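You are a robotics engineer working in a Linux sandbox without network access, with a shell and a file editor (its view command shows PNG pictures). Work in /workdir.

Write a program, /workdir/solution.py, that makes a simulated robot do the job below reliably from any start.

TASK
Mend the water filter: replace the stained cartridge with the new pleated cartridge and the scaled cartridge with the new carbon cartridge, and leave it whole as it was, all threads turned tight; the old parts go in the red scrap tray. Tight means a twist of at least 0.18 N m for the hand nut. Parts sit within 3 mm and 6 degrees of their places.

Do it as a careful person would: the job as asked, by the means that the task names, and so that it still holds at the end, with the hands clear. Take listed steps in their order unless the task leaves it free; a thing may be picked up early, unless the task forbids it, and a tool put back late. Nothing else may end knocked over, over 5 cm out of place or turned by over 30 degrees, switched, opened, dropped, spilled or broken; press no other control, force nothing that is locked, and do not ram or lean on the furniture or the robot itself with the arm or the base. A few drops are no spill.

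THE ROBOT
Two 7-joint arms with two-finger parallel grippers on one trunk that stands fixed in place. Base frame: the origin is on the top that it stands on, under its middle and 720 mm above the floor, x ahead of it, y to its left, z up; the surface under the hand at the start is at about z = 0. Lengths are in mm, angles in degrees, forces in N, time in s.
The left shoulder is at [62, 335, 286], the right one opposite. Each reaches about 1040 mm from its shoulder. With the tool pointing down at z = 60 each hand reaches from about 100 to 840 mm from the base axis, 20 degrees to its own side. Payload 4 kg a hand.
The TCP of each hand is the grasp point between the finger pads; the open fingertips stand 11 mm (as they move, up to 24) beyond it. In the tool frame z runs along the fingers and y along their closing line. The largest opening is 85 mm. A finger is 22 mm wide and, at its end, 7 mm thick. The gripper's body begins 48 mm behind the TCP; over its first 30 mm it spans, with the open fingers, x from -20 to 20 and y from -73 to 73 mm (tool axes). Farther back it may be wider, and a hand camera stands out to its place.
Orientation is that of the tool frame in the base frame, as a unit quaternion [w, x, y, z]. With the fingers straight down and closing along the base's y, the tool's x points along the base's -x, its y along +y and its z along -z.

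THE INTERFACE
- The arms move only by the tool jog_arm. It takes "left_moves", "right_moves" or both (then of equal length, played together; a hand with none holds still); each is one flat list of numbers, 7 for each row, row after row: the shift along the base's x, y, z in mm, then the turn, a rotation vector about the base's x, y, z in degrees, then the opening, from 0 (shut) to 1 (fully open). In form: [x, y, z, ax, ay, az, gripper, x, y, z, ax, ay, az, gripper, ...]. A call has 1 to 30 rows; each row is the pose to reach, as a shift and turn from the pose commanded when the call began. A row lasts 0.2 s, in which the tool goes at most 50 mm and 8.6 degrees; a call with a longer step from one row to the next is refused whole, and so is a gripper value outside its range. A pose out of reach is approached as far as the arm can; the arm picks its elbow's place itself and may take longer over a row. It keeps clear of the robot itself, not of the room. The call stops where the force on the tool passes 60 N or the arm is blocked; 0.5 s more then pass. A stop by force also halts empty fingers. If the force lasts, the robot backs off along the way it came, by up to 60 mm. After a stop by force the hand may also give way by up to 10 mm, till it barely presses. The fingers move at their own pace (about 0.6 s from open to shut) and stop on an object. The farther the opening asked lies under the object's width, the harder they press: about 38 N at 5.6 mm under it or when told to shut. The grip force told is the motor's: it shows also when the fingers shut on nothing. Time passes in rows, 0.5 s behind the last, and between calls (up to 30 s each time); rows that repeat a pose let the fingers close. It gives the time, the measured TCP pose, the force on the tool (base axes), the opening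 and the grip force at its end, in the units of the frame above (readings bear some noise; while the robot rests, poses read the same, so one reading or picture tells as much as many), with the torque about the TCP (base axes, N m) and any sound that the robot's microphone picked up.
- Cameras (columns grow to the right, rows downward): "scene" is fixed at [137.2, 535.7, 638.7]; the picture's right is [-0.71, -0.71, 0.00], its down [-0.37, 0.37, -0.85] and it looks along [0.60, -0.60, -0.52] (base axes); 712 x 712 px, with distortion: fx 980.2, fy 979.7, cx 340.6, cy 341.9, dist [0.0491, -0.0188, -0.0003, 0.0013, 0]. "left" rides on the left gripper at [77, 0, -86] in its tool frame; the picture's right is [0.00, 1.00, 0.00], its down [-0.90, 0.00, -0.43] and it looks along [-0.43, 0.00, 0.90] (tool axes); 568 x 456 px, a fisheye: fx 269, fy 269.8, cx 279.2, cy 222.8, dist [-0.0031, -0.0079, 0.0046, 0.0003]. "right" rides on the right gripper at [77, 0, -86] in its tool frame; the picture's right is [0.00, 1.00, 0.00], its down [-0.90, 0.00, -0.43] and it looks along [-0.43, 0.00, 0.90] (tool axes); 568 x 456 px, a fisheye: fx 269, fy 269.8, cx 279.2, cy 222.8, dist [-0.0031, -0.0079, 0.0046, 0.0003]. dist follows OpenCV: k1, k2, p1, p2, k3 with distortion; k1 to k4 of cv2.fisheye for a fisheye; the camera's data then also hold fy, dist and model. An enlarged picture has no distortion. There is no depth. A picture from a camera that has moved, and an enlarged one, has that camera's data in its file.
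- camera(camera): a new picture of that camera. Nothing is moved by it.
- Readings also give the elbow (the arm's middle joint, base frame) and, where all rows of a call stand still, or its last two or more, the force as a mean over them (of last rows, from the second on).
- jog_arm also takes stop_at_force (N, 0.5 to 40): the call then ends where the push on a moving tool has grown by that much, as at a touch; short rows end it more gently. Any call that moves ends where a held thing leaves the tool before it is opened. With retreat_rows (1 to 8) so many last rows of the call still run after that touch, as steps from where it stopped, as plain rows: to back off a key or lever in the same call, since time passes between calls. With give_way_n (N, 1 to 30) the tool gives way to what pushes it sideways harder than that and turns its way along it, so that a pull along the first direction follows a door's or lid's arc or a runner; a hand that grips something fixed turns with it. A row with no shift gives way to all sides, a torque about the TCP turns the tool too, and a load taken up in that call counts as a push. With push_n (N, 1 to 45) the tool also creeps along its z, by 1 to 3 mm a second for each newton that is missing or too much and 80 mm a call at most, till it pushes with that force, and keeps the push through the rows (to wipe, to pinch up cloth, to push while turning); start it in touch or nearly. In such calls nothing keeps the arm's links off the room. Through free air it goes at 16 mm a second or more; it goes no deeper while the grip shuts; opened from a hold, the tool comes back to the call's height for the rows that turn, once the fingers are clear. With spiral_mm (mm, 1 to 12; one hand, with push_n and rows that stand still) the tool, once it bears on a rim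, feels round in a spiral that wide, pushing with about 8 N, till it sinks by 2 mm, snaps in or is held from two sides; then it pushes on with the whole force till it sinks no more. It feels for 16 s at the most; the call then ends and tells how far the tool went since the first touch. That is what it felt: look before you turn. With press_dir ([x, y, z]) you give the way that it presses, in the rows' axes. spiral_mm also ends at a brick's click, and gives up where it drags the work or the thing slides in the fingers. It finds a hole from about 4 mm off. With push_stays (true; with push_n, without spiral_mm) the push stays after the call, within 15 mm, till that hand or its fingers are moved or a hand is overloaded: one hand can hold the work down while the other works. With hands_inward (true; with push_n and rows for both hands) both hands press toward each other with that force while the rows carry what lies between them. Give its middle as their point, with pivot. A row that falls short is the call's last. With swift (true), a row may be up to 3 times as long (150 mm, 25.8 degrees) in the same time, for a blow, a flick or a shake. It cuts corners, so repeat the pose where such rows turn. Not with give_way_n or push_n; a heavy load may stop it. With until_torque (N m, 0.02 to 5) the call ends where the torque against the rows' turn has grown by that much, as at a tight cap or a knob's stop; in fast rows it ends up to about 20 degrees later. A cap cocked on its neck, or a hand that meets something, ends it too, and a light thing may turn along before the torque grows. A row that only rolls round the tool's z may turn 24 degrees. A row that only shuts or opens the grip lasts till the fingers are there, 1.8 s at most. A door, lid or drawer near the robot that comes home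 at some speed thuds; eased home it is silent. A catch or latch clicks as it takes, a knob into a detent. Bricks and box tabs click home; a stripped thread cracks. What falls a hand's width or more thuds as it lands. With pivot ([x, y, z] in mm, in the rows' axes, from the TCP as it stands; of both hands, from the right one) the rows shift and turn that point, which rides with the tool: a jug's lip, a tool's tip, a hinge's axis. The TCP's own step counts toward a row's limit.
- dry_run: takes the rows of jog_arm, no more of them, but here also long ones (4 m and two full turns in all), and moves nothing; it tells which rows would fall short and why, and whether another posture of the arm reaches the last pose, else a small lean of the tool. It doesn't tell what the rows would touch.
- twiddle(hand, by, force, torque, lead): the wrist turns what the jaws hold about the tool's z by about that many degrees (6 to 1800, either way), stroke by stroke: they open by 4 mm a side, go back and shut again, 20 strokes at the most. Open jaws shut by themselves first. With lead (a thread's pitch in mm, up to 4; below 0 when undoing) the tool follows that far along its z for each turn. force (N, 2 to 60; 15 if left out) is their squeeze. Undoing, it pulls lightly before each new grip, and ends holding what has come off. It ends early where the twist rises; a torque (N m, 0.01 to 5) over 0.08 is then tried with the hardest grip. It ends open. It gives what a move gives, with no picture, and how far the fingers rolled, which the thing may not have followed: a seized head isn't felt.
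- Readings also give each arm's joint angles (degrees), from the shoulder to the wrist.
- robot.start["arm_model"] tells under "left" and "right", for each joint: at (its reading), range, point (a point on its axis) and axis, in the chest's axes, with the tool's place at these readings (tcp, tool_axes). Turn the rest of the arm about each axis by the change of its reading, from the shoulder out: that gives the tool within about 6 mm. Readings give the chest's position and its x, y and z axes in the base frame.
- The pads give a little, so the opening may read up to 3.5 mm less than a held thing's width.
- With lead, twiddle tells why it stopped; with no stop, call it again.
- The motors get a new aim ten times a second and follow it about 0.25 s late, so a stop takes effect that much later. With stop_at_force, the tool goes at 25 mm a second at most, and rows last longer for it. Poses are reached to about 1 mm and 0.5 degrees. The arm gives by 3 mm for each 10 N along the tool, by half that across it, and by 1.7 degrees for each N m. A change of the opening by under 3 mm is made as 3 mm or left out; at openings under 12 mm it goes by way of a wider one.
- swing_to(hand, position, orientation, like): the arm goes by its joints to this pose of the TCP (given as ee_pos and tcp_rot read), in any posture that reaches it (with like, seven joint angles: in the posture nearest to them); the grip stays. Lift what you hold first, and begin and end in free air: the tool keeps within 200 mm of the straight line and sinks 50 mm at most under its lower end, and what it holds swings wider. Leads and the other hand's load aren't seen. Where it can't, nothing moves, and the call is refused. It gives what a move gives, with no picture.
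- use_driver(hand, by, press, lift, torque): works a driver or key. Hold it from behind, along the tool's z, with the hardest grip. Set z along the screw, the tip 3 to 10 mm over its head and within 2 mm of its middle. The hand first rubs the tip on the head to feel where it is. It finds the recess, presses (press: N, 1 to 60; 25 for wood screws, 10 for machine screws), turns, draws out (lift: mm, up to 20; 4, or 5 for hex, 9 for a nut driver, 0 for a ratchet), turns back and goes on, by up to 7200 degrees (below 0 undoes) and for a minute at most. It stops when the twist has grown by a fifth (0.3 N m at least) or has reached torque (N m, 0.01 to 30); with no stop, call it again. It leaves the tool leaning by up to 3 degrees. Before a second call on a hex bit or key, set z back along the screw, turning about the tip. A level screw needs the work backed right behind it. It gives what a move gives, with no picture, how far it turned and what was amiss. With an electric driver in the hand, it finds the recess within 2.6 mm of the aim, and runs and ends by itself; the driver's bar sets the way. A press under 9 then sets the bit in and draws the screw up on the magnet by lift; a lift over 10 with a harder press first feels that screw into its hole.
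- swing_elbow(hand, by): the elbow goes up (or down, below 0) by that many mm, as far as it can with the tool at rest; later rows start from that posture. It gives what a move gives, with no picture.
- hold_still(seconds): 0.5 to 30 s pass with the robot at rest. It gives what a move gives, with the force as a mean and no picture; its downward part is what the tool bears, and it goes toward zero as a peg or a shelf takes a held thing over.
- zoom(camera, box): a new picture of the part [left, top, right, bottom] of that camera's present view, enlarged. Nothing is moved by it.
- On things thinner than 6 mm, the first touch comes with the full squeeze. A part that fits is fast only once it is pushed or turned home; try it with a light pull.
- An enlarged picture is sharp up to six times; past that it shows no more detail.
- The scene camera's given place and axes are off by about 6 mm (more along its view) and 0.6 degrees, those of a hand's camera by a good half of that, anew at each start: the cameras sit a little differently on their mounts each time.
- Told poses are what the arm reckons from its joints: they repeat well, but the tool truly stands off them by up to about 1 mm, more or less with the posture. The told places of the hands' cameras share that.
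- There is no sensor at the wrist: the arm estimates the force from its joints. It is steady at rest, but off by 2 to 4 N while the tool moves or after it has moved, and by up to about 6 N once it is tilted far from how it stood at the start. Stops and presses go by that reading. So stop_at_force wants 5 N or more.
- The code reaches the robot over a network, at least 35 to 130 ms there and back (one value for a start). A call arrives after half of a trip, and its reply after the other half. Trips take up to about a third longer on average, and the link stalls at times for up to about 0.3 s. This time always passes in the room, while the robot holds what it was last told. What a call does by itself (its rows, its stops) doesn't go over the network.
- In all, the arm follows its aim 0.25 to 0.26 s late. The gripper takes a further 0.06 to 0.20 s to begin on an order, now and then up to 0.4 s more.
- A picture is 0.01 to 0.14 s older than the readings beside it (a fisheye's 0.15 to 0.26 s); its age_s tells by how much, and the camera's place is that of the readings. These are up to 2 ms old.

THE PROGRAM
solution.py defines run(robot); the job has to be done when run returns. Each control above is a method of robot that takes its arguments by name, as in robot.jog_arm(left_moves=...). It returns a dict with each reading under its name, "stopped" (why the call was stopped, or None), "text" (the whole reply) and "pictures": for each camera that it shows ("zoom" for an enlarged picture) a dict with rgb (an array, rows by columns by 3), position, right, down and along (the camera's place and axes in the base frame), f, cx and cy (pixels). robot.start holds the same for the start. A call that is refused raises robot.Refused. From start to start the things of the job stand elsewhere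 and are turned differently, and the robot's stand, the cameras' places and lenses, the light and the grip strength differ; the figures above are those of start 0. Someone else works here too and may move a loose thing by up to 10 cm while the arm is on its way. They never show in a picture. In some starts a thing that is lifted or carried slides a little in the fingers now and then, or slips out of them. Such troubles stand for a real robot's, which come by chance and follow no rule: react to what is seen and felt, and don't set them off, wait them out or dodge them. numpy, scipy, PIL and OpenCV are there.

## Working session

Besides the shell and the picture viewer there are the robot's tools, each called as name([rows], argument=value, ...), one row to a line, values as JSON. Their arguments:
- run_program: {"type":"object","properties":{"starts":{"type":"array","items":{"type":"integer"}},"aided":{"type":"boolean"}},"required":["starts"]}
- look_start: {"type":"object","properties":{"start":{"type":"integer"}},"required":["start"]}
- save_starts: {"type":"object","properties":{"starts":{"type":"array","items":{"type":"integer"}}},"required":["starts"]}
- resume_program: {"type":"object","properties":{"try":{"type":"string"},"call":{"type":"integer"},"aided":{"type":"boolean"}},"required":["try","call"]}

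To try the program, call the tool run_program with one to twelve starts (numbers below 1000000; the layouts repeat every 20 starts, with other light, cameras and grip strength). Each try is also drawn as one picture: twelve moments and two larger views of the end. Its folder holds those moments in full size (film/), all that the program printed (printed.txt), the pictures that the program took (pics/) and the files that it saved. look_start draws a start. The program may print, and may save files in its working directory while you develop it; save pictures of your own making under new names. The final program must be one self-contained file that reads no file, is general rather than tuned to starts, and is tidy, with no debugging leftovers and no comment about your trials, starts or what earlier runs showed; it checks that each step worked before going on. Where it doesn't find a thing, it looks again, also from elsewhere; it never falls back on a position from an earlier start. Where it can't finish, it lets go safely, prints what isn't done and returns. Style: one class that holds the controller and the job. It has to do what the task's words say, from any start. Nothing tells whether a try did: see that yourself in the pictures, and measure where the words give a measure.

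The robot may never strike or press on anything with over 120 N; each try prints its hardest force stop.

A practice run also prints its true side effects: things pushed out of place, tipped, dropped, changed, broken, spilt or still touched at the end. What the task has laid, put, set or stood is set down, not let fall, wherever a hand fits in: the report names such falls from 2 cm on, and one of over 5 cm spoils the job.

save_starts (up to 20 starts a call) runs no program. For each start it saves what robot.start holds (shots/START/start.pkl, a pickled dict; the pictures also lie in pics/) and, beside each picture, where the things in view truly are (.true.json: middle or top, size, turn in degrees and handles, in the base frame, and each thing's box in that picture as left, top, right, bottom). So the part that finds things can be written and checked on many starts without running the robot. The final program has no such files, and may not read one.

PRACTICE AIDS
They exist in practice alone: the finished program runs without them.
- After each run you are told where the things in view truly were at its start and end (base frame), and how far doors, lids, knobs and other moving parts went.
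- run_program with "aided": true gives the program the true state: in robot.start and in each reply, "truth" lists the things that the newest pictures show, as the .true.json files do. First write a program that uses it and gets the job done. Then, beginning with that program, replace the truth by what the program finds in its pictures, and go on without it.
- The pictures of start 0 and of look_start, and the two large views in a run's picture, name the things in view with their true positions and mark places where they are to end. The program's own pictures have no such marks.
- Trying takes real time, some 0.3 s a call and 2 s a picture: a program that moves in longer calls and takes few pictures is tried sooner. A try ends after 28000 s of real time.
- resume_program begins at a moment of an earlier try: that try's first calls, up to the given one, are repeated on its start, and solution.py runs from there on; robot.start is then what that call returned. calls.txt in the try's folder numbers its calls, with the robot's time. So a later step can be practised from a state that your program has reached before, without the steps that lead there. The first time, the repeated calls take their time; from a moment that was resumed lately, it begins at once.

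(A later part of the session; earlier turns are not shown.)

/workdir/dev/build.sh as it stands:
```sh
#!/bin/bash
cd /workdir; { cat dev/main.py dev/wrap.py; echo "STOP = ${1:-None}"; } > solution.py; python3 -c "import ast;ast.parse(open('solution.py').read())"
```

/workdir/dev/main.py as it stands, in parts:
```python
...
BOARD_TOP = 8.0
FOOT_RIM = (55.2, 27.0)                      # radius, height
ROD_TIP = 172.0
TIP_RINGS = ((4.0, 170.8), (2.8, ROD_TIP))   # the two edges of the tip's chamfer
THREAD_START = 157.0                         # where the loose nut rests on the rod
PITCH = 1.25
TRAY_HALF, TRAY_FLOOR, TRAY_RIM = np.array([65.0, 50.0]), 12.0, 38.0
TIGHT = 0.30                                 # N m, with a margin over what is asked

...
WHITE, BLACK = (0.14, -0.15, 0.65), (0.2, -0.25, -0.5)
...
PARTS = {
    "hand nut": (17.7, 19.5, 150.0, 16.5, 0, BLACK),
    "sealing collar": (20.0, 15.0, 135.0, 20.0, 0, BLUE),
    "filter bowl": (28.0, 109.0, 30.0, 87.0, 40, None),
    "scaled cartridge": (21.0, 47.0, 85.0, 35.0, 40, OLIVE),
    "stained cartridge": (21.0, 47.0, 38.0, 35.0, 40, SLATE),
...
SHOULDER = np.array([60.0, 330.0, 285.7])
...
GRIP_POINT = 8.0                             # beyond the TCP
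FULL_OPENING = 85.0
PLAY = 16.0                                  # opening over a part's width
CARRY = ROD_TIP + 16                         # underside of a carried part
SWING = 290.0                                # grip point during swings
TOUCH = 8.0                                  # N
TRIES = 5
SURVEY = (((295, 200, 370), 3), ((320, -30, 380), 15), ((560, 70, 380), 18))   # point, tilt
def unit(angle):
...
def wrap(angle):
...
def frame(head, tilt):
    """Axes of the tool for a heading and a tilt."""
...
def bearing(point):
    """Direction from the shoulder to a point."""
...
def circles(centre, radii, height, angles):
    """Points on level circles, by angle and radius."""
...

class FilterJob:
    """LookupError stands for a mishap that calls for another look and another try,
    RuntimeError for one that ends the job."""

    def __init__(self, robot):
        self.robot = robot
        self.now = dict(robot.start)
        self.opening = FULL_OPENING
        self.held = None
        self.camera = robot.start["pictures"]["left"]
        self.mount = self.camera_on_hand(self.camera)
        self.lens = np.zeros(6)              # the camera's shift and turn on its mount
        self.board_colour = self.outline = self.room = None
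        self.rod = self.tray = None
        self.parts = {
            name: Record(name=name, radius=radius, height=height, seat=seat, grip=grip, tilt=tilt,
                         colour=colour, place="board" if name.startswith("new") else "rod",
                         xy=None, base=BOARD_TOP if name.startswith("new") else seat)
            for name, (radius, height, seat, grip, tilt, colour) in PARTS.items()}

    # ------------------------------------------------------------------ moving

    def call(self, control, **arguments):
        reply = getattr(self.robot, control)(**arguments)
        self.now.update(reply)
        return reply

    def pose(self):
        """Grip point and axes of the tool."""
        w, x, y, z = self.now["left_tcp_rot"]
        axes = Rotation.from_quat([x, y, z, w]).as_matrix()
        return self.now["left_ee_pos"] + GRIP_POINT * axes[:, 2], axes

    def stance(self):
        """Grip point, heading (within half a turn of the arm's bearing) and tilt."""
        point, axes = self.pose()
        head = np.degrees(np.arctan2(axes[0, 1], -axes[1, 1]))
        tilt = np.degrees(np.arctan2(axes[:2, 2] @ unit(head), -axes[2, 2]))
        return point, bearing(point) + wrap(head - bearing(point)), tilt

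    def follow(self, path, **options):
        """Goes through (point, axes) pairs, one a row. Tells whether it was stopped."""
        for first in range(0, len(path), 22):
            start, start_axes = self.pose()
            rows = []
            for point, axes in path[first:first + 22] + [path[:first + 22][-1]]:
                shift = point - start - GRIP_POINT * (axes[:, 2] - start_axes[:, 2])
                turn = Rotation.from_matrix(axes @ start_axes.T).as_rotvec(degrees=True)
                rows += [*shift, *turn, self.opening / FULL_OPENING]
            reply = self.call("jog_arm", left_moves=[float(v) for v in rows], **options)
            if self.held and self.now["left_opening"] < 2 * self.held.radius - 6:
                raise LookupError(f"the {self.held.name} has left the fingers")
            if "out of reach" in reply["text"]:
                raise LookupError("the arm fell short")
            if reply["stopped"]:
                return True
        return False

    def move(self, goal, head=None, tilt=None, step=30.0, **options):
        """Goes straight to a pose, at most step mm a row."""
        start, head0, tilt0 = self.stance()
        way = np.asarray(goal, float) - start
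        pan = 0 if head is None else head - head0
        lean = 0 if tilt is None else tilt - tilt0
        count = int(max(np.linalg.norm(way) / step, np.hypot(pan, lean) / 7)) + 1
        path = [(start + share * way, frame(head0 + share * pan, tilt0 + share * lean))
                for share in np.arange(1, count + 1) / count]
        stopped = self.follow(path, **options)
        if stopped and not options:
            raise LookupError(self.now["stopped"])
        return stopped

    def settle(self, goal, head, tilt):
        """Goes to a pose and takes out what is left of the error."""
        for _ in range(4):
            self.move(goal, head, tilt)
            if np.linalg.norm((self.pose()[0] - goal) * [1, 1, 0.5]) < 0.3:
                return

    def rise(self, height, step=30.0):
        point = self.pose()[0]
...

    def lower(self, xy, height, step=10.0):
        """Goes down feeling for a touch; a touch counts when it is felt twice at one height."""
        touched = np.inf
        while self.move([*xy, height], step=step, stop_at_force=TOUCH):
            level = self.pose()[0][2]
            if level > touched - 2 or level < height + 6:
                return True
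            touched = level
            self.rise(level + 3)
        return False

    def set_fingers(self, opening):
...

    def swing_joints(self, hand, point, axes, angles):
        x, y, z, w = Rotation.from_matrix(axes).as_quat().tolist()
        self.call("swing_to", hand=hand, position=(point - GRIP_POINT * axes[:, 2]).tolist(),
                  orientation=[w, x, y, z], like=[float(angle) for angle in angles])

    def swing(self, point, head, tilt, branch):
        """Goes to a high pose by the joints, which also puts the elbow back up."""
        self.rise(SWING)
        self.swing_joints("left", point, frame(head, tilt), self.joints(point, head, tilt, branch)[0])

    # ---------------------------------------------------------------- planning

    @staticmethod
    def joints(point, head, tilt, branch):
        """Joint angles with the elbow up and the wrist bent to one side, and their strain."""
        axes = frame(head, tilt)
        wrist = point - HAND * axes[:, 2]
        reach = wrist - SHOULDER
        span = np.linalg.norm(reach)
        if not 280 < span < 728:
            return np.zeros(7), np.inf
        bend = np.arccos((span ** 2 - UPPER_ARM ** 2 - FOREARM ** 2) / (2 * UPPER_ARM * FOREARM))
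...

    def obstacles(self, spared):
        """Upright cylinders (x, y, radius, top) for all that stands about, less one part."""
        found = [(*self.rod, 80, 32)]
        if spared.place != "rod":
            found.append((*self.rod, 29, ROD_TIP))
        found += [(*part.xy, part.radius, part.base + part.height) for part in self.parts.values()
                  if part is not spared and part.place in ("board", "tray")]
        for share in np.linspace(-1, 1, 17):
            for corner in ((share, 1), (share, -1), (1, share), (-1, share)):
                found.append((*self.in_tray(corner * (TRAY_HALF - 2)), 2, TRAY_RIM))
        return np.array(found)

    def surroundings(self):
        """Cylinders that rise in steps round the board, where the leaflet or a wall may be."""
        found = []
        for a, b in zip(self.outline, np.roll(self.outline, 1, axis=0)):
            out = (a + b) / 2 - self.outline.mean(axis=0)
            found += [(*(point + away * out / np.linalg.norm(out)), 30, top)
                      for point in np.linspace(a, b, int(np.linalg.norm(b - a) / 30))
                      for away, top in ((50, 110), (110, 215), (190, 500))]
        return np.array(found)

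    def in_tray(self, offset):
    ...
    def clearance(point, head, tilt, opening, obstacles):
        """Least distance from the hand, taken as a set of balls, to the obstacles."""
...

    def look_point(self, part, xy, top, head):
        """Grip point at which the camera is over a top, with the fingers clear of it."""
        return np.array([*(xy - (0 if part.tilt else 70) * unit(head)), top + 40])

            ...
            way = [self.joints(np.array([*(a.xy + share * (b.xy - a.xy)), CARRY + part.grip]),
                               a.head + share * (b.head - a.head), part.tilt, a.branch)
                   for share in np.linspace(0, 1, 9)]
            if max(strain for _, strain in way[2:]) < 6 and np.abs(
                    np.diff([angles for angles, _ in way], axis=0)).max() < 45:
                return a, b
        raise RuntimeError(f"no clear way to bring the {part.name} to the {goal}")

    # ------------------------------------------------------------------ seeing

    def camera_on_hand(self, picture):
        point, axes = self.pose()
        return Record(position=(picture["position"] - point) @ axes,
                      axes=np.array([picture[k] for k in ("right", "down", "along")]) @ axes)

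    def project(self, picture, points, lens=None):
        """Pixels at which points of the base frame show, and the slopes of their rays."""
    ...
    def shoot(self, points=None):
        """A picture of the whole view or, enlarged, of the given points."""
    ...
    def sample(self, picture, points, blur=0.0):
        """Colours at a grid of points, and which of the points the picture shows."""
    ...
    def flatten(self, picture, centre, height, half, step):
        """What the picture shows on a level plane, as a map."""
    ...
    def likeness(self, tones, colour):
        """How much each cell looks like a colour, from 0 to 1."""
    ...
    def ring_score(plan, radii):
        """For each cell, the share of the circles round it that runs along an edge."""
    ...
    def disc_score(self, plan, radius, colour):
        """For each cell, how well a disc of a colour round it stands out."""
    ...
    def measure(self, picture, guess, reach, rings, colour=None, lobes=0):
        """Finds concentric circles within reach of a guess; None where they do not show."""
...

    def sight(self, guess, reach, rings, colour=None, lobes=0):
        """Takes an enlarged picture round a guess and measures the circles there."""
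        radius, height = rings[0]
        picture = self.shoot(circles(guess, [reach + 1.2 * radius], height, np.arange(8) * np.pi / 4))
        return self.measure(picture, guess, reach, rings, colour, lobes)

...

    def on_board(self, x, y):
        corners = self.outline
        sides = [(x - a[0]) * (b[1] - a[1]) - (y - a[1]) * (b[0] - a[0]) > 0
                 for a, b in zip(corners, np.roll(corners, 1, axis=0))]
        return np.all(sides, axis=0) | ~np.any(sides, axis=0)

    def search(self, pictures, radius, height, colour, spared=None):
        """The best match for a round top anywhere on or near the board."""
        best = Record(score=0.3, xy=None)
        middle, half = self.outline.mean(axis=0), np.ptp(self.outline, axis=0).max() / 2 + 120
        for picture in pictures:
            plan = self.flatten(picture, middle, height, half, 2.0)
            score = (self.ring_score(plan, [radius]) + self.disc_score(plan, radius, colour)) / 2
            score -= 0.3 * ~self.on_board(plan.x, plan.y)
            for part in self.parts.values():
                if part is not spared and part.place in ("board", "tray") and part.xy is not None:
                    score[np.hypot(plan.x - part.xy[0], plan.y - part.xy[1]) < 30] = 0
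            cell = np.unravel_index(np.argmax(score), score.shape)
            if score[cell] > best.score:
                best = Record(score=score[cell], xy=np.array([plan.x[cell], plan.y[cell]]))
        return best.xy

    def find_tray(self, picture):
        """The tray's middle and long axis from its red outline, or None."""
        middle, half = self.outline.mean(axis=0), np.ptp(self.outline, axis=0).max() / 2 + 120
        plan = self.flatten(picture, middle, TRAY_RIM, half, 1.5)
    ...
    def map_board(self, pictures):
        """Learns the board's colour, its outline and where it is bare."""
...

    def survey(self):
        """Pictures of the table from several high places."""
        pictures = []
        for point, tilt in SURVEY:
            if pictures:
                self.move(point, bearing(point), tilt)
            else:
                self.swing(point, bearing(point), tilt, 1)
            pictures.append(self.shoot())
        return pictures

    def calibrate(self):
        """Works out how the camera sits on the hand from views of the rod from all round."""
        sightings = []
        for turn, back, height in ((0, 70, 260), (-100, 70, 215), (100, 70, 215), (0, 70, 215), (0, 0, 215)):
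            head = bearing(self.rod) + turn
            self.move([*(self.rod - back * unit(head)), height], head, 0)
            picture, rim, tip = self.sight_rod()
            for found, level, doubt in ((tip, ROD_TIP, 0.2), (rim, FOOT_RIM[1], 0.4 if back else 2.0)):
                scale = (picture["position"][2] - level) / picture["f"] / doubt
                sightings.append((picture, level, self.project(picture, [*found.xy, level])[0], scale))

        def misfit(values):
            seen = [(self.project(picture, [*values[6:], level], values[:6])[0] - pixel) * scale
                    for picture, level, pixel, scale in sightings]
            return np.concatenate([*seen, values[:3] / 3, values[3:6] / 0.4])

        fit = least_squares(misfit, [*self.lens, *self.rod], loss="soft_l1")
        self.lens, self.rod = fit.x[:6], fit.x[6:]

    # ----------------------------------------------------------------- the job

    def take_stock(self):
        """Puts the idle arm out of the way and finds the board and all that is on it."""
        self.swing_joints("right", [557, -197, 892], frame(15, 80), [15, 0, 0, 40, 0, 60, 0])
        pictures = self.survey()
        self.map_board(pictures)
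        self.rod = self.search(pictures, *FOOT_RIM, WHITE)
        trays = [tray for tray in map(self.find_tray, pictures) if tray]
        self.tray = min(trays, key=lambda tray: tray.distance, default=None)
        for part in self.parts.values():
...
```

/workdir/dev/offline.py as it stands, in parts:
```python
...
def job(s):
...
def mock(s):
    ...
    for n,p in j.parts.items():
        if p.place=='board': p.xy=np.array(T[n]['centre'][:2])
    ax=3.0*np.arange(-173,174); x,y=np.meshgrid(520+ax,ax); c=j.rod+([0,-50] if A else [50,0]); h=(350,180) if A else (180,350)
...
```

```bash
cd /workdir && python3 - <<'E'
src=open('dev/main_v1.py').read()
def between(a,b):
    i=src.index(a); j=src.index(b,i); return src[i:j]
head=src[:src.index('class FilterJob:')]
head=head.replace('''FOOT_RIM = (55.2, 27.0)                      # radius, height
''','''FOOT_RIM = (55.2, 27.0)                      # radius, height
FOOT_TOP = 30.0
''').replace('TIGHT = 0.30 ','TIGHT = 0.25 ').replace('(17.7, 19.5, 150.0, 16.5, 0, BLACK)','(17.7, 19.5, 150.0, 19.0, 0, BLACK)')
head=head.replace('CARRY = ROD_TIP + 16  ','CARRY = ROD_TIP + 20  ').replace('SWING = 290.0 ','SWING = 270.0 ').replace('TRIES = 5','TRIES = 8')
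body='''class FilterJob:
    """LookupError stands for a mishap that calls for another look and another try,
    RuntimeError for one that ends the job."""

    def __init__(self, robot):
        self.robot = robot
        self.now = dict(robot.start)
        self.opening = FULL_OPENING
        self.held = self.hold = None
        self.shunned = []                    # holds that have met something
        self.camera = robot.start["pictures"]["left"]
        self.mount = self.camera_on_hand(self.camera)
        self.lens = np.zeros(6)              # the camera's shift and turn on its mount
        self.board_colour = self.outline = self.room = None
        self.rod = self.tray = None
        # A part's place is "rod", "board", "tray", "hand" or "lost". Its axis is None while
        # it stands, and the direction from its base to its top while it lies on its side.
        self.parts = {
            name: Record(name=name, radius=radius, height=height, seat=seat, grip=grip, tilt=tilt,
                         colour=colour, place="lost" if name.startswith("new") else "rod",
                         xy=None, base=seat, axis=None)
            for name, (radius, height, seat, grip, tilt, colour) in PARTS.items()}

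    # ------------------------------------------------------------------ moving

    def call(self, control, **arguments):
        try:
            reply = getattr(self.robot, control)(**arguments)
        except self.robot.Refused as refusal:
            raise LookupError(f"{control} was refused: {refusal}") from refusal
        self.now.update(reply)
        part = self.held
        if part and self.now["left_opening"] < 2 * part.radius - 6:
            self.held, part.place, part.xy = None, "lost", self.pose()[0][:2]
            raise LookupError(f"the {part.name} has slipped out of the fingers")
        return reply

'''+between('    def pose(self)','    def follow(')+'''    def follow(self, path, **options):
        """Goes through (point, axes) pairs, one a row. Tells whether it was stopped."""
        for first in range(0, len(path), 22):
            start, start_axes = self.pose()
            rows = []
            for point, axes in path[first:first + 22] + [path[:first + 22][-1]]:
                shift = point - start - GRIP_POINT * (axes[:, 2] - start_axes[:, 2])
                turn = Rotation.from_matrix(axes @ start_axes.T).as_rotvec(degrees=True)
                rows += [*shift, *turn, self.opening / FULL_OPENING]
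            if self.call("jog_arm", left_moves=[float(v) for v in rows], **options)["stopped"]:
                return True
        return False

    def move(self, goal, head=None, tilt=None, step=30.0, slack=5.0, **options):
        """Goes straight to a pose, at most step mm a row."""
        start, head0, tilt0 = self.stance()
        way = np.asarray(goal, float) - start
        pan = 0 if head is None else head - head0
        lean = 0 if tilt is None else tilt - tilt0
        count = int(max(np.linalg.norm(way) / step, np.hypot(pan, lean) / 7)) + 1
        path = [(start + share * way, frame(head0 + share * pan, tilt0 + share * lean))
                for share in np.arange(1, count + 1) / count]
        stopped = self.follow(path, **options)
        if stopped and not options:
            raise LookupError(self.now["stopped"])
        if "out of reach" in self.now["text"] and np.linalg.norm(self.pose()[0] - goal) > slack:
            raise LookupError("the arm fell short")
        return stopped

    def settle(self, goal, head, tilt):
        """Goes to a pose and takes out what is left of the error."""
        self.move(goal, head, tilt)
        for _ in range(3):
            point, head0, tilt0 = self.stance()
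            error = np.linalg.norm((point - goal) * [1, 1, 0.5])
            if error < 0.5:
                return
            gain = 1.0 if error > 2 else 0.5
            self.move(point + gain * (goal - point), (head + head0) / 2, (tilt + tilt0) / 2)

    def rise(self, height, step=30.0):
        point = self.pose()[0]
        if point[2] < height - 1:
            self.move([*point[:2], height], step=step, slack=25)

'''+between('    def lower(self','    def swing_joints(')+'''    def open_round(self, part):
        self.set_fingers(2 * part.radius + PLAY)

    def close_on(self, part):
        self.set_fingers(0)
        if abs(self.now["left_opening"] - 2 * part.radius) > 3:
            self.open_round(part)
            part.place = "rod" if part.place == "rod" else "lost"
            raise LookupError(f"the fingers did not close on the {part.name}")

'''+between('    def swing_joints(','    def obstacles(')+'''    def loose_parts(self, spared=None):
        return [part for part in self.parts.values() if part is not spared and part.place in ("board", "tray")]

    @staticmethod
    def bulk(part):
        """An upright cylinder (x, y, radius, top) round a loose part."""
        if part.axis is None:
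            return *part.xy, part.radius, part.base + part.height
        return *part.xy, np.hypot(part.radius, part.height / 2), part.base + 2 * part.radius

    def obstacles(self, spared, at_rod=False):
        """Upright cylinders for all that stands about, less one part and, at the rod, the rod."""
        found = [(*self.rod, 80, 32)] + [self.bulk(part) for part in self.loose_parts(spared)]
        if not at_rod:
            found.append((*self.rod, 29 if self.parts["filter bowl"].place == "rod" else 22, 140))
            found.append((*self.rod, 20, ROD_TIP))
        for share in np.linspace(-1, 1, 17):
            for corner in ((share, 1), (share, -1), (1, share), (-1, share)):
                found.append((*self.in_tray(corner * (TRAY_HALF - 2)), 2, TRAY_RIM))
        return np.array(found)

'''+between('    def surroundings(','    @staticmethod\n    def clearance')+'''    def footing(self, xy):
        """The place that a loose part is in at a point, and the level that it stands on."""
        axes = np.array([unit(self.tray.angle), unit(self.tray.angle + 90)])
        if np.all(np.abs(axes @ (xy - self.tray.xy)) < TRAY_HALF - 10):
            return "tray", TRAY_FLOOR
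        if np.linalg.norm(xy - self.rod) < FOOT_RIM[0]:
            return "board", FOOT_TOP
        return "board", BOARD_TOP * self.on_board(*xy)

'''+between('    @staticmethod\n    def clearance','    def look_point(')+'''    def rate(self, part, hold, obstacles):
        """A hold with each posture of the wrist that suits it, and what that costs."""
        opening = 2 * part.radius + PLAY
        room = min(self.clearance(p, hold.head, hold.tilt, opening, obstacles) for p in (hold.point, hold.look))
        cost = hold.cost + (7 / max(room, 2)) ** 2
        cost += 4 * sum(np.linalg.norm(other.point - hold.point) < 30 and abs(other.head - hold.head) < 40
                        for other in self.shunned)
        for branch in (1, -1) if room > 2 else ():
            strain = max(self.joints(p, hold.head, hold.tilt, branch)[1] for p in (
                hold.point, np.array([*hold.point[:2], CARRY + part.grip]), np.array([*hold.look[:2], SWING])))
            if np.isfinite(strain):
                yield Record(**{**vars(hold), "cost": cost + strain}, branch=branch,
                             angles=self.joints(hold.point, hold.head, hold.tilt, branch)[0])

    def holds(self, part, place, xy, base, tilt, cost=0.0):
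        """The ways to hold a part that stands at a point. From a hold's look point the camera
        is over the part, with the fingers clear of it."""
        obstacles = np.vstack([self.obstacles(part, place == "rod"), self.surroundings()])
        top = ROD_TIP if place == "rod" else base + part.height
        found = []
        for head in bearing(xy) + np.arange(-150, 151, 15):
            hold = Record(point=np.array([*xy, base + part.grip]), head=head, tilt=tilt, upright=tilt, cost=cost,
                          look=np.array([*(xy - (0 if tilt else 70) * unit(head)), top + 40]))
            found += self.rate(part, hold, obstacles)
        return found

    def lying_holds(self, part):
        """The ways to hold a lying part so that a quarter turn of the hand stands it up."""
        obstacles = np.vstack([self.obstacles(part), self.surroundings(), [*part.xy, 500, part.base]])
        found = []
        for axis in (part.axis, part.axis + 180) if part.colour else (part.axis,):
            point = np.array([*(part.xy + (part.grip - part.height / 2) * unit(axis)), part.base + part.radius + 3])
            for tilt in (-45, -30, -15, 30, 45, 60):
                head = bearing(point) + wrap(axis + 180 * (tilt > 0) - bearing(point))
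                hold = Record(point=point, head=head, tilt=tilt, upright=tilt - 90 * np.sign(tilt), cost=0.0,
                              look=point + [0, 0, 70])
                found += self.rate(part, hold, obstacles)
        return found

    def parking(self, part):
        """Free places on the board, best first, each with its cost."""
        x, y = self.room.x[::5, ::5].ravel(), self.room.y[::5, ::5].ravel()
        spots, free = np.c_[x, y], self.room.free[::5, ::5].ravel()
        cost = np.linalg.norm(spots - self.rod, axis=1) / 300
        for ox, oy, radius, top in self.obstacles(part):
            gap = np.hypot(x - ox, y - oy) - radius
            free = np.minimum(free, gap)
            cost = np.maximum(cost, 3 * (1 - gap / (60 + 0.6 * top)))
        cost += (45 / np.maximum(free, 1)) ** 3
        cost += np.maximum(0, np.linalg.norm(spots - SHOULDER[:2], axis=1) - 580 - 3 * part.tilt) / 40
        for other in [*self.loose_parts(part), self.tray]:      # nothing is to be carried over another thing
            apart = np.angle((spots - self.rod) @ [1, 1j] / ((other.xy - self.rod) @ [1, 1j]), deg=True)
            cost += 0.8 * np.exp(-(apart / 16) ** 2)
        for other in self.shunned:
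            cost += 4 * (np.linalg.norm(spots - other.point[:2], axis=1) < 60)
        return [(spots[i], cost[i]) for i in np.argsort(cost)[:12] if free[i] > part.radius + 10]

    def tray_spots(self, part):
        """Free places in the tray for a cartridge, each with its cost."""
        others = [self.bulk(other) for other in self.loose_parts(part)]
        found = []
        for offset in [(x, y) for x in (-36, -28, 28, 36) for y in (-18, -8, 0, 8, 18)]:
            xy = self.in_tray(offset)
            gap = min(*(TRAY_HALF - np.abs(offset) - 4), 40,
                      *(np.linalg.norm(xy - other[:2]) - other[2] for other in others)) - part.radius
            if gap > 2:
                found.append((xy, 6 / gap))
        return found

    def plan(self, part, starts, goal):
        """The cheapest pair of holds between which the part can be carried to its goal."""
        if goal == "rod":
            spots, level = [(self.rod, 0.0)], part.seat
        elif goal == "tray":
            spots, level = self.tray_spots(part), TRAY_FLOOR
        else:
            spots, level = self.parking(part), BOARD_TOP
        ends = [hold for tilt in {hold.upright for hold in starts} for xy, cost in spots
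                for hold in self.holds(part, goal, xy, level, tilt, cost)]
        pairs = [(a.cost + b.cost + np.abs(a.angles - b.angles).max() / 150, a, b)
                 for a in starts for b in ends if a.branch == b.branch and a.upright == b.tilt]
        for _, a, b in sorted(pairs, key=lambda pair: pair[0]):
            poses = np.linspace([*a.point[:2], a.head, a.tilt], [*b.point[:2], b.head, b.tilt], 9)
            way = [self.joints(np.array([x, y, CARRY + part.grip]), head, tilt, a.branch)
                   for x, y, head, tilt in poses]
            if max(strain for _, strain in way[2:]) < 6 and np.abs(
                    np.diff([angles for angles, _ in way], axis=0)).max() < 45:
                return a, b
        raise RuntimeError(f"there is no clear way to bring the {part.name} to the {goal}")

'''+between('    # ------------------------------------------------------------------ seeing','    def sight(self')+'''    def measure_top(self, picture, part, xy, base, reach):
        knurled = part.colour is BLACK
        rings = [(part.radius - 0.7 * knurled, base + part.height - 0.7)]
        return self.measure(picture, xy, reach, rings, part.colour, 8 * knurled)

    def sight_part(self, part, xy, base, reach):
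        """Takes an enlarged picture of a standing part's top and measures it."""
        picture = self.shoot(circles(xy, [reach + 1.2 * part.radius], base + part.height, AROUND))
        return self.measure_top(picture, part, xy, base, reach)

    def sight_rod(self, reach=12):
        """Measures where the rod stands: first by the rim of the foot, then by its own tip."""
        picture = self.shoot([circles(self.rod, [FOOT_RIM[0] + reach], FOOT_RIM[1], AROUND),
                              circles(self.rod, [4 + reach], ROD_TIP, AROUND)])
        rim = self.measure(picture, self.rod, reach, [FOOT_RIM])
        tip = rim and self.measure(picture, rim.xy, 3.5, TIP_RINGS)
        if not tip:
            raise LookupError("the rod is not where it was")
        self.rod = tip.xy
        return picture, rim, tip

'''+between('    def on_board(','    def search(')+'''    def search(self, picture, centre, half, radius, height, colour, spared=None):
        """The best match for a round top that belongs to none of the other parts."""
        plan = self.flatten(picture, centre, height, half, 1.0 if half < 200 else 2.0)
        score = self.ring_score(plan, [radius])
        if colour:
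            score = (score + self.disc_score(plan, radius, colour)) / 2
        score -= 0.15 * ~self.on_board(plan.x, plan.y)
        eye = np.array(picture["position"])
        for other in self.parts.values() if spared else ():
            if other is not spared and other.place in ("rod", "board", "tray"):
                xy = self.rod if other.place == "rod" else other.xy
                x, y = eye[:2] + (xy - eye[:2]) * (eye[2] - height) / (eye[2] - other.base - other.height)
                score[np.hypot(plan.x - x, plan.y - y) < 15] = 0
        cell = np.unravel_index(np.argmax(score), score.shape)
        return Record(score=score[cell], xy=np.array([plan.x[cell], plan.y[cell]]))

    def search_board(self, pictures, *top, spared=None):
        """Where a round top (radius, height, colour) shows best on or near the board, or None."""
        middle, half = self.outline.mean(axis=0), np.ptp(self.outline, axis=0).max() / 2 + 120
        best = max((self.search(picture, middle, half, *top, spared) for picture in pictures),
                   key=lambda found: found.score)
        return best.xy if best.score > 0.35 else None

'''+between('    def find_tray(','    def survey(')+'''    def survey(self):
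        """Pictures of the table from several high places, other ones each time."""
        shift = 40 * unit(137 * self.surveys) if self.surveys else np.zeros(2)
        self.surveys += 1
        pictures = []
        for point, tilt in SURVEY:
            point = np.array(point) + [*shift, 0]
            self.swing(point, bearing(point), tilt, 1)
            pictures.append(self.shoot())
        return pictures

    def overlook(self, xy):
        """An enlarged picture of a place from high above; None where the arm cannot look."""
        head = bearing(xy)
        views = [(np.array([*(xy - (70 + 3 * tilt) * unit(head)), 300]), tilt) for tilt in range(0, 50, 10)]
        costs = [self.joints(point, head, tilt, 1)[1] + tilt / 60 for point, tilt in views]
        point, tilt = views[np.argmin(costs)]
        if min(costs) > 10 or self.clearance(point, head, tilt, FULL_OPENING, self.surroundings()) < 0:
            return None
        self.swing(point, head, tilt, 1)
        return self.shoot(circles(xy, [FIELD], BOARD_TOP, AROUND))

    def scan(self, xy):
        """Pictures from over a place and then from all round it, each with its middle."""
        for centre in [xy] + [xy + 1.3 * FIELD * unit(angle) for angle in range(0, 360, 45)]:
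            picture = self.overlook(centre)
            if picture:
                self.tray = self.find_tray(picture) or self.tray
                yield picture, centre

    def locate_filter(self):
        for picture, centre in self.scan(self.rod):
            found = self.search(picture, centre, FIELD, *FOOT_RIM, WHITE)
            if found.score > 0.4:
                self.rod = found.xy
                return
        raise LookupError("the filter is not to be seen")

    def find_lying(self, picture, centre, part):
        return None

    def locate(self, part):
        """Finds a part that may be on the rod, or standing or lying anywhere near its last place."""
        part.place, rest = "lost", THREAD_START if part.colour is BLACK else part.seat
        over_rod = np.linalg.norm(part.xy - self.rod) < 40
        for picture, centre in self.scan(part.xy):
            found = over_rod and self.measure_top(picture, part, self.rod, rest, 5)
            if found and found.score > 0.5:
                part.place, part.base, part.axis = "rod", rest, None
                return
            found = self.search(picture, centre, FIELD, part.radius, BOARD_TOP + part.height, part.colour, part)
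            found = self.measure_top(picture, part, found.xy, self.footing(found.xy)[1], 10)
            if found and found.score > 0.5:
                found.axis = None
            else:
                found = self.find_lying(picture, centre, part)
            if found:
                part.xy, part.axis = found.xy, found.axis
                part.place, part.base = self.footing(found.xy)
                return
        raise RuntimeError(f"the {part.name} is not to be found")

'''+between('    def calibrate(','    # ----------------------------------------------------------------- the job')+'''    # ---------------------------------------------------------------- handling

    def reach(self, xy, height):
        if self.lower(xy, height):
            self.shunned.append(self.hold)
            raise LookupError("the hand met something on its way down")

    def approach(self, part, goal):
        """Looks at a part closely and brings the open fingers down round it."""
        if part.place == "rod":
            part.xy = self.rod
        starts = (self.holds(part, part.place, part.xy, part.base, part.tilt) if part.axis is None
                  else self.lying_holds(part))
        hold = self.hold = self.plan(part, starts, goal)[0]
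        self.rise(SWING)
        self.open_round(part)
        self.swing([*hold.look[:2], SWING], hold.head, hold.tilt, hold.branch)
        self.reach(hold.look[:2], hold.look[2])
        if part.place == "rod":
            hold.point[:2] = self.sight_rod()[2].xy
        elif part.axis is None:
            found = self.sight_part(part, part.xy, part.base, 15)
            if not found:
                part.place = "lost"
                raise LookupError(f"the {part.name} is not where it was")
            hold.point[:2] = found.xy
        self.settle(np.array([*hold.point[:2], hold.look[2] - 10]), hold.head, hold.tilt)
        self.reach(hold.point[:2], hold.point[2])
        self.settle(hold.point, hold.head, hold.tilt)

    def pick(self, part, goal):
        self.approach(part, goal)
        if part.place == "rod" and part.colour is BLACK:
            self.unscrew(part)
        self.close_on(part)
        step = 12 if part.place == "rod" else 25
        self.held, part.place = part, "hand"
        self.rise(CARRY + part.grip, step)

    def put(self, part, goal):
        self.rise(CARRY + part.grip, 12)
        point, head, tilt = self.stance()
        start = Record(point=point, head=head, tilt=tilt, upright=self.hold.upright, cost=0.0,
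                       branch=np.sign(self.now["left_joint angles"][5]))
        start.angles = self.joints(point, head, tilt, start.branch)[0]
        hold = self.hold = self.plan(part, [start], goal)[1]
        if goal == "rod":
            self.thread_on(part, hold)
        else:
            self.set_down(part, hold)
        self.held, part.place, part.axis = None, goal, None
        part.xy, part.base = self.pose()[0][:2], hold.point[2] - part.grip
        self.set_fingers(2 * part.radius + (10 if goal == "tray" else PLAY))
        self.rise(hold.look[2], 15)
        if goal == "rod":
            self.move(hold.look, hold.head, hold.tilt)
            if np.linalg.norm(self.sight_rod()[2].xy - part.xy) > 6:
                part.place = "lost"
                raise LookupError(f"the {part.name} has missed the rod")
        else:
            self.locate(part)

    def set_down(self, part, hold):
        xy, level = hold.point[:2], hold.point[2]
        self.move([*xy, CARRY + part.grip], hold.head, hold.tilt, step=25)
        if not self.lower(xy, level + 10):
            self.lower(xy, level - 12, step=2)
        if self.pose()[0][2] > level + 14:
            self.shunned.append(hold)
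            raise LookupError(f"something is in the way of the {part.name}")

    def thread_on(self, part, hold):
        """Brings the held part over the rod and slides it down to its seat."""
        height = CARRY + part.grip
        aside = 48 if "cartridge" in part.name else 72
        self.move([*(self.rod - aside * unit(hold.head)), height], hold.head, hold.tilt, step=25)
        xy, point = self.sight_rod()[2].xy, self.pose()[0]
        found = "cartridge" in part.name and self.sight_part(part, point[:2], point[2] - part.grip, 8)
        if found and found.support > 0.65:
            xy = xy + point[:2] - found.xy
        self.settle(np.array([*xy, height]), hold.head, hold.tilt)
        level = part.grip + (THREAD_START if part.colour is BLACK else part.seat)
        for attempt in range(3):
            if attempt:
                self.call("jog_arm", left_moves=[0.0] * 7, push_n=10, spiral_mm=4, press_dir=[0, 0, -1])
                xy = self.pose()[0][:2]
            if self.pose()[0][2] > level + 2.5:
                self.lower(xy, level - 6, step=2.5)
            if abs(self.pose()[0][2] - level) < 2.5 + 1.5 * (self.pose()[0][2] < level):
                hold.point[2] = level
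                return
        raise LookupError(f"the {part.name} does not go home on the rod")

    def half_turn(self, nut, way, **options):
        """Spins the nut down (way 1) or up (way -1) its thread. Tells why that stopped, if it did."""
        self.settle(np.array([*self.rod, nut.base + nut.grip]), bearing(self.rod) + 85 * way, 0)
        reply = self.call("twiddle", hand="left", by=180 * way, lead=PITCH * way, **options)
        nut.base = np.clip(nut.base - way * PITCH / 2, nut.seat, THREAD_START)
        return reply["stopped"] or ""

    def wrench(self, nut, angle):
        """Turns the nut anticlockwise while pressing the filter down, so that it cannot turn along.
        Gives the twist that the nut bore at the end."""
        level = nut.base + nut.grip + 1
        self.settle(np.array([*self.rod, level]), bearing(self.rod), 0)
        self.close_on(nut)
        count = int(abs(angle) / 4) + 1
        rows = [float(v) for i in range(1, count + 1) for v in (0, 0, 0, 0, 0, angle * i / count, 0)]
        strained = self.call("jog_arm", left_moves=rows, push_n=12)["left_moment"][2]
        self.open_round(nut)
        twist = strained - self.now["left_moment"][2]
        self.rise(level + 12)
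        return twist

    def unscrew(self, nut):
        if nut.base < THREAD_START:
            self.wrench(nut, 60)
        for _ in range(20):
            stop = self.half_turn(nut, -1)
            if "come off" in stop:
                return
            if "hold nothing" in stop:
                break
        raise LookupError("the hand nut does not come off")

    def fasten(self):
        """Runs the nut down its thread and tightens it till the twist has twice been felt."""
        nut = self.parts["hand nut"]
        self.approach(nut, "rod")
        for _ in range(18):
            if self.half_turn(nut, 1, torque=0.2):
                break
        twists = []
        while sum(twist > TIGHT for twist in twists) < 2:
            if len(twists) > 15 or (len(twists) > 5 and max(twists[-4:]) < 0.1):
                raise LookupError("the hand nut is not getting tight")
            twists.append(self.wrench(nut, -25 if twists and twists[-1] < 0.1 else -15))
        self.rise(ROD_TIP + 45)

    # ----------------------------------------------------------------- the job

    def take_stock(self):
        """Puts the idle arm out of the way and finds the board and all that is on it."""
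        self.swing_joints("right", [557, -197, 892], frame(15, 80), [15, 0, 0, 40, 0, 60, 0])
        pictures = self.survey()
        self.map_board(pictures)
        rod = self.search_board(pictures, *FOOT_RIM, WHITE)
        trays = [tray for tray in map(self.find_tray, pictures) if tray]
        if rod is None or not trays:
            raise LookupError("the filter or the tray is not to be seen")
        self.rod, self.tray = rod, min(trays, key=lambda tray: tray.distance)
        for part in self.parts.values():
            if part.place == "lost":
                xy = self.search_board(pictures, part.radius, BOARD_TOP + part.height, part.colour, spared=part)
                part.xy = self.outline.mean(axis=0) if xy is None else xy
                if xy is None:
                    self.locate(part)
                else:
                    part.place, part.base = self.footing(xy)

    def tell_apart(self):
        """Sees which of the old cartridges is the upper one; the new ones take the same seats."""
        picture, _ = next(self.scan(self.rod))
        scaled, stained = self.parts["scaled cartridge"], self.parts["stained cartridge"]
        tones = self.sample(picture, circles(self.rod, [11, 14, 17], scaled.seat + scaled.height, AROUND))[0]
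        if np.median(self.likeness(tones, stained.colour)) > np.median(self.likeness(tones, scaled.colour)):
            scaled.base, stained.base = stained.base, scaled.base
        for old, new in ((stained, "new pleated cartridge"), (scaled, "new carbon cartridge")):
            old.seat = self.parts[new].seat = old.base

    def arrived(self, part, goal):
        if goal == "board":
            return part.place == goal and part.axis is None and np.linalg.norm(part.xy - self.rod) > 110
        return part.place == goal

    def carry(self, part, goal):
        self.pick(part, goal)
        self.put(part, goal)

    def bring(self, part, goal):
        """Takes a part from wherever it is to the board, the tray or the rod. One that lies, or
        has fallen on to the rod, is first stood on the board to be gripped afresh."""
        if part.place == goal == "rod" or (part.axis is not None and not self.arrived(part, goal)):
            self.carry(part, "board")
        if part.axis is None and not self.arrived(part, goal):
            self.carry(part, goal)
        if not self.arrived(part, goal):
            raise LookupError(f"the {part.name} has not ended where it was put")

    def recover(self):
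        """Empties the hand and finds again what may have been moved or dropped."""
        if self.held:
            self.put(self.held, "board")
        if self.now["left_opening"] < 45:
            self.set_fingers(55)
        self.rise(SWING)
        if self.rod is not None:
            self.locate_filter()
            for part in self.parts.values():
                if part.place == "lost":
                    self.locate(part)

    def persist(self, step, *arguments):
        for attempt in range(TRIES):
            try:
                if attempt:
                    self.recover()
                return step(*arguments)
            except LookupError as mishap:
                trouble = mishap
                print(f"Trying again: {mishap}.")
        raise RuntimeError(trouble)

    def mend(self):
        cover = [self.parts[name] for name in ("hand nut", "sealing collar", "filter bowl")]
        old = [self.parts[name] for name in ("scaled cartridge", "stained cartridge")]
        new = [self.parts[name] for name in ("new pleated cartridge", "new carbon cartridge")]
        self.persist(self.take_stock)
        self.persist(self.calibrate)
        for part in cover:
            self.persist(self.bring, part, "board")
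        self.persist(self.tell_apart)
        for part in sorted(old, key=lambda part: -part.seat):
            self.persist(self.bring, part, "tray")
        for part in sorted(new, key=lambda part: part.seat) + cover[::-1]:
            self.persist(self.bring, part, "rod")
        self.persist(self.fasten)

    def run(self):
        self.mend()
        self.rise(SWING)


def run(robot):
    FilterJob(robot).run()
'''
body=body.replace("        self.shunned = []                    # holds that have met something\n","        self.shunned = []                    # holds that have met something\n        self.surveys = 0\n")
head=head.replace("TRIES = 8\n","TRIES = 8\nFIELD = 160.0                                # half of what a look from high above takes in\nAROUND = np.arange(8) * np.pi / 4\n")
open('dev/main.py','w').write(head+body)
E
python3 -m pyflakes dev/main.py 2>&1 | head; python3 -c "import ast;ast.parse(open('/workdir/dev/main.py').read())"; grep -n "def " dev/main.py | wc -l
cat > tmp/t_plan.py <<'E'
import sys; sys.path.insert(0,'dev')
from offline import *
steps = [("hand nut", "board"), ("sealing collar", "board"), ("filter bowl", "board"),("scaled cartridge", "tray"), ("stained cartridge", "tray"),("new pleated cartridge", "rod"), ("new carbon cartridge", "rod"),("filter bowl", "rod"), ("sealing collar", "rod"), ("hand nut", "rod")]
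for s in range(20):
    j=mock(s); t=time.time(); out=[]
    for n,g in steps:
        p=j.parts[n]
        if p.place=='rod': p.xy=j.rod
        try: a,b=j.plan(p,j.holds(p,p.place,p.xy,p.base,p.tilt),g)
        except RuntimeError as e: print(s,e); break
        if s in(3,): print('   ',n,g,a.point,'%.0f'%a.head,a.angles.round(),'%.2f'%a.cost,'->',b.point,'%.0f'%b.head,b.angles.round(),'%.2f'%b.cost)
        out.append('%.1f/%.1f'%(a.cost,b.cost)); p.xy,p.base,p.place=b.point[:2],b.point[2]-p.grip,g
    print(s,' '.join(out),'%.1fs'%(time.time()-t))
E
sed -i "s/if p.place=='board': p.xy=np.array(T\[n\]\['centre'\]\[:2\])/if p.place=='lost': p.xy=np.array(T[n]['centre'][:2]); p.place='board'; p.base=8.0/" dev/offline.py; python3 tmp/t_plan.py
```

```text
python3.13: No module named pyflakes
80
0 0.9/1.3 0.9/2.4 0.6/1.3 0.6/1.8 1.0/2.8 1.6/0.8 1.6/0.6 0.6/0.6 0.3/0.9 0.3/0.9 1.4s
1 0.9/1.4 0.9/1.7 0.6/1.3 0.6/1.8 1.0/2.8 1.3/0.8 1.5/0.6 0.6/0.6 0.3/0.9 0.3/0.9 1.4s
2 0.9/1.1 0.9/1.8 0.6/1.3 0.6/1.8 1.0/2.8 1.9/1.0 1.8/0.6 0.6/0.6 0.3/0.9 0.3/0.9 1.5s
    hand nut board [285.  40. 169.] -82 [ 52.  17.   0. 112.  -0.  50.  30.] 0.23 -> [436.  96.  27.] -62 [ 32.  40.   0. 107.  -0.  33.  30.] 0.97
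    sealing collar board [285.  40. 155.] -82 [ 52.  19.   0. 114.  -0.  48.  30.] 0.23 -> [436.  -9.  28.] -87 [42. 45.  0. 93. -0. 41. 45.] 1.05
    filter bowl board [285.  40. 117.] -112 [ 18.  29.   0. 130. 116. -46. -30.] 1.47 -> [376. -84.  95.] -98 [ 32.  38.   0. 115. 101. -37. -44.] 2.36
    scaled cartridge tray [285.  40. 120.] -112 [ 18.  29.   0. 130. 117. -46. -31.] 1.45 -> [285. 202.  47.] -105 [-14.  41.   0. 137. 121. -41.  -3.] 4.09
    stained cartridge tray [285.  40.  73.] -112 [ 18.  37.   0. 131. 108. -42. -18.] 1.52 -> [285. 258.  47.] -123 [-17.  42.   0. 125. 147. -50. -10.] 4.12
    new pleated cartridge rod [ 356. -196.   43.] -16 [  78.   50.    0.  100.   77.   36. -130.] 1.54 -> [285.  40.  73.] 53 [  77.   45.    0.  103.   33.   64. -153.] 2.44
3 there is no clear way to bring the new carbon cartridge to the rod
3 0.2/1.0 0.2/1.0 1.5/2.4 1.4/4.1 1.5/4.1 1.5/2.4 1.4s
4 0.9/1.4 0.9/1.6 0.6/1.3 0.6/1.8 1.0/2.8 1.7/1.0 1.7/0.6 0.6/0.6 0.4/0.9 0.3/0.9 1.4s
5 0.2/1.0 0.2/1.0 1.8/1.8 1.4/4.1 1.5/4.1 1.9/1.5 1.2/1.8 1.0/1.8 0.3/0.2 0.2/0.2 1.6s
6 0.9/1.5 0.9/2.0 0.6/1.3 0.6/1.8 1.0/2.8 1.4/0.8 1.6/0.6 0.6/0.6 0.4/0.9 0.3/0.9 1.5s
7 0.9/1.5 0.9/2.0 0.6/1.3 0.6/1.8 1.0/2.8 1.4/0.8 1.6/0.6 0.6/0.6 0.4/0.9 0.3/0.9 1.5s
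8 0.9/1.7 0.9/1.6 0.6/1.3 0.6/1.8 1.0/2.8 1.3/0.8 1.4/0.6 0.6/0.6 0.3/0.9 0.3/0.9 1.4s
9 0.2/1.0 0.2/1.0 1.8/1.8 1.4/4.1 1.5/4.1 1.8/1.5 1.6/1.4 1.0/1.8 0.3/0.2 0.2/0.2 1.6s
10 0.2/1.0 0.2/1.0 1.5/2.4 1.4/4.1 1.5/4.1 1.7/1.5 1.8/2.2 1.4/1.5 0.3/0.2 0.2/0.2 1.6s
11 0.9/1.5 0.9/1.7 0.6/1.3 0.6/1.8 1.0/2.8 1.4/0.8 1.5/0.6 0.6/0.6 0.3/0.9 0.4/0.9 1.5s
12 0.3/1.1 0.3/1.4 0.9/1.4 0.9/1.7 1.1/2.4 1.8/1.3 1.7/0.9 0.6/0.9 0.4/0.3 0.3/0.3 1.6s
13 0.9/1.7 0.9/1.8 0.6/1.3 0.6/1.8 1.0/2.8 1.7/0.8 1.7/0.6 0.6/0.6 0.4/0.9 0.4/0.9 1.5s
14 0.9/2.1 0.9/1.9 0.6/1.3 0.6/1.8 1.0/2.8 1.5/0.8 1.3/0.6 0.6/0.6 0.4/0.9 0.4/0.9 1.5s
15 there is no clear way to bring the new carbon cartridge to the rod
15 0.2/1.0 0.2/1.0 1.5/2.4 1.4/4.1 1.5/4.1 1.5/2.4 1.4s
16 there is no clear way to bring the new pleated cartridge to the rod
16 0.2/1.0 0.2/1.0 1.5/2.2 1.4/4.1 1.5/4.1 1.4s
17 there is no clear way to bring the new carbon cartridge to the rod
17 0.2/1.0 0.2/1.0 1.5/2.2 1.4/4.1 1.5/4.1 1.0/2.2 1.4s
18 0.2/1.0 0.2/1.0 1.5/2.2 1.4/4.1 1.5/4.1 4.0/2.4 1.4/1.8 1.4/1.5 0.3/0.2 0.2/0.2 1.6s
19 0.2/1.0 0.2/1.0 1.5/2.3 1.4/4.1 1.5/4.1 1.6/1.5 1.1/1.8 1.4/1.5 0.3/0.2 0.2/0.2 1.6s
```

```bash
cd /workdir && python3 - <<'E'
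s=open('dev/main.py').read()
s=s.replace("cost = np.maximum(cost, 3 * (1 - gap / (60 + 0.6 * top)))","cost = np.maximum(cost, 3 * (1 - gap / (60 + max(0.6 * top, part.height * (radius > 5)))))")
open('dev/main.py','w').write(s)
E
python3 tmp/t_plan.py | grep -v "^[0-9]* 0.9/"
```

```text
    hand nut board [285.  40. 169.] -82 [ 52.  17.   0. 112.  -0.  50.  30.] 0.23 -> [436.  96.  27.] -62 [ 32.  40.   0. 107.  -0.  33.  30.] 0.97
    sealing collar board [285.  40. 155.] -82 [ 52.  19.   0. 114.  -0.  48.  30.] 0.23 -> [436.  -9.  28.] -87 [42. 45.  0. 93. -0. 41. 45.] 1.05
    filter bowl board [285.  40. 117.] -112 [ 18.  29.   0. 130. 116. -46. -30.] 1.47 -> [421. 246.  95.] -73 [-20.  33.   0. 130. 112. -44. -25.] 2.46
    scaled cartridge tray [285.  40. 120.] -112 [ 18.  29.   0. 130. 117. -46. -31.] 1.45 -> [285. 202.  47.] -105 [-14.  41.   0. 137. 121. -41.  -3.] 4.09
    stained cartridge tray [285.  40.  73.] -112 [ 18.  37.   0. 131. 108. -42. -18.] 1.52 -> [285. 258.  47.] -123 [-17.  42.   0. 125. 147. -50. -10.] 4.12
    new pleated cartridge rod [ 356. -196.   43.] -106 [ 43.  50.   0. 100. 103. -36. -50.] 1.62 -> [285.  40.  73.] -112 [ 18.  37.   0. 131. 108. -42. -18.] 1.52
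    new carbon cartridge rod [ 280. -130.   43.] -124 [ 41.  47.   0. 107. 112. -44. -38.] 1.48 -> [285.  40. 120.] -112 [ 18.  29.   0. 130. 117. -46. -31.] 1.45
    filter bowl rod [421. 246.  95.] -73 [-20.  33.   0. 130. 112. -44. -25.] 1.48 -> [285.  40. 117.] -112 [ 18.  29.   0. 130. 116. -46. -30.] 1.47
    sealing collar rod [436.  -9.  28.] -87 [42. 45.  0. 93. -0. 41. 45.] 0.33 -> [285.  40. 155.] -82 [ 52.  19.   0. 114.  -0.  48.  30.] 0.23
    hand nut rod [436.  96.  27.] -62 [ 32.  40.   0. 107.  -0.  33.  30.] 0.25 -> [285.  40. 169.] -82 [ 52.  17.   0. 112.  -0.  50.  30.] 0.23
3 0.2/1.0 0.2/1.0 1.5/2.5 1.4/4.1 1.5/4.1 1.6/1.5 1.5/1.4 1.5/1.5 0.3/0.2 0.2/0.2 1.6s
5 0.2/1.0 0.2/1.0 1.8/1.8 1.4/4.1 1.5/4.1 1.8/1.5 1.1/1.8 0.9/1.8 0.3/0.2 0.2/0.2 1.6s
9 0.2/1.0 0.2/1.0 1.8/2.0 1.4/4.1 1.5/4.1 1.5/1.5 1.2/1.8 0.8/1.8 0.3/0.2 0.2/0.2 1.8s
10 0.2/1.0 0.2/1.0 1.5/2.5 1.4/4.1 1.5/4.1 1.6/1.5 1.1/1.8 1.5/1.5 0.3/0.2 0.2/0.2 1.7s
12 0.3/1.1 0.3/1.4 0.9/2.4 0.9/1.7 1.1/2.4 1.8/1.3 1.7/0.9 0.6/0.9 0.4/0.3 0.3/0.3 1.6s
15 0.2/1.0 0.2/1.0 1.5/2.5 1.4/4.1 1.5/4.1 1.5/1.5 1.7/1.4 1.5/1.5 0.3/0.2 0.2/0.2 1.6s
16 0.2/1.0 0.2/1.0 1.8/1.8 1.4/4.1 1.5/4.1 1.7/1.5 1.5/1.4 0.9/1.8 0.3/0.2 0.2/0.2 1.6s
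17 0.2/1.0 0.2/1.0 1.8/1.8 1.4/4.1 1.5/4.1 1.8/1.5 1.7/1.4 0.9/1.8 0.3/0.2 0.2/0.2 1.7s
18 0.2/1.0 0.2/1.0 1.8/1.9 1.4/4.1 1.5/4.1 1.5/1.5 1.6/1.4 0.8/1.8 0.3/0.2 0.2/0.2 1.6s
19 0.2/1.0 0.2/1.0 1.5/2.5 1.4/4.1 1.5/4.1 1.6/1.5 1.1/1.8 1.5/1.5 0.3/0.2 0.2/0.2 1.7s
```

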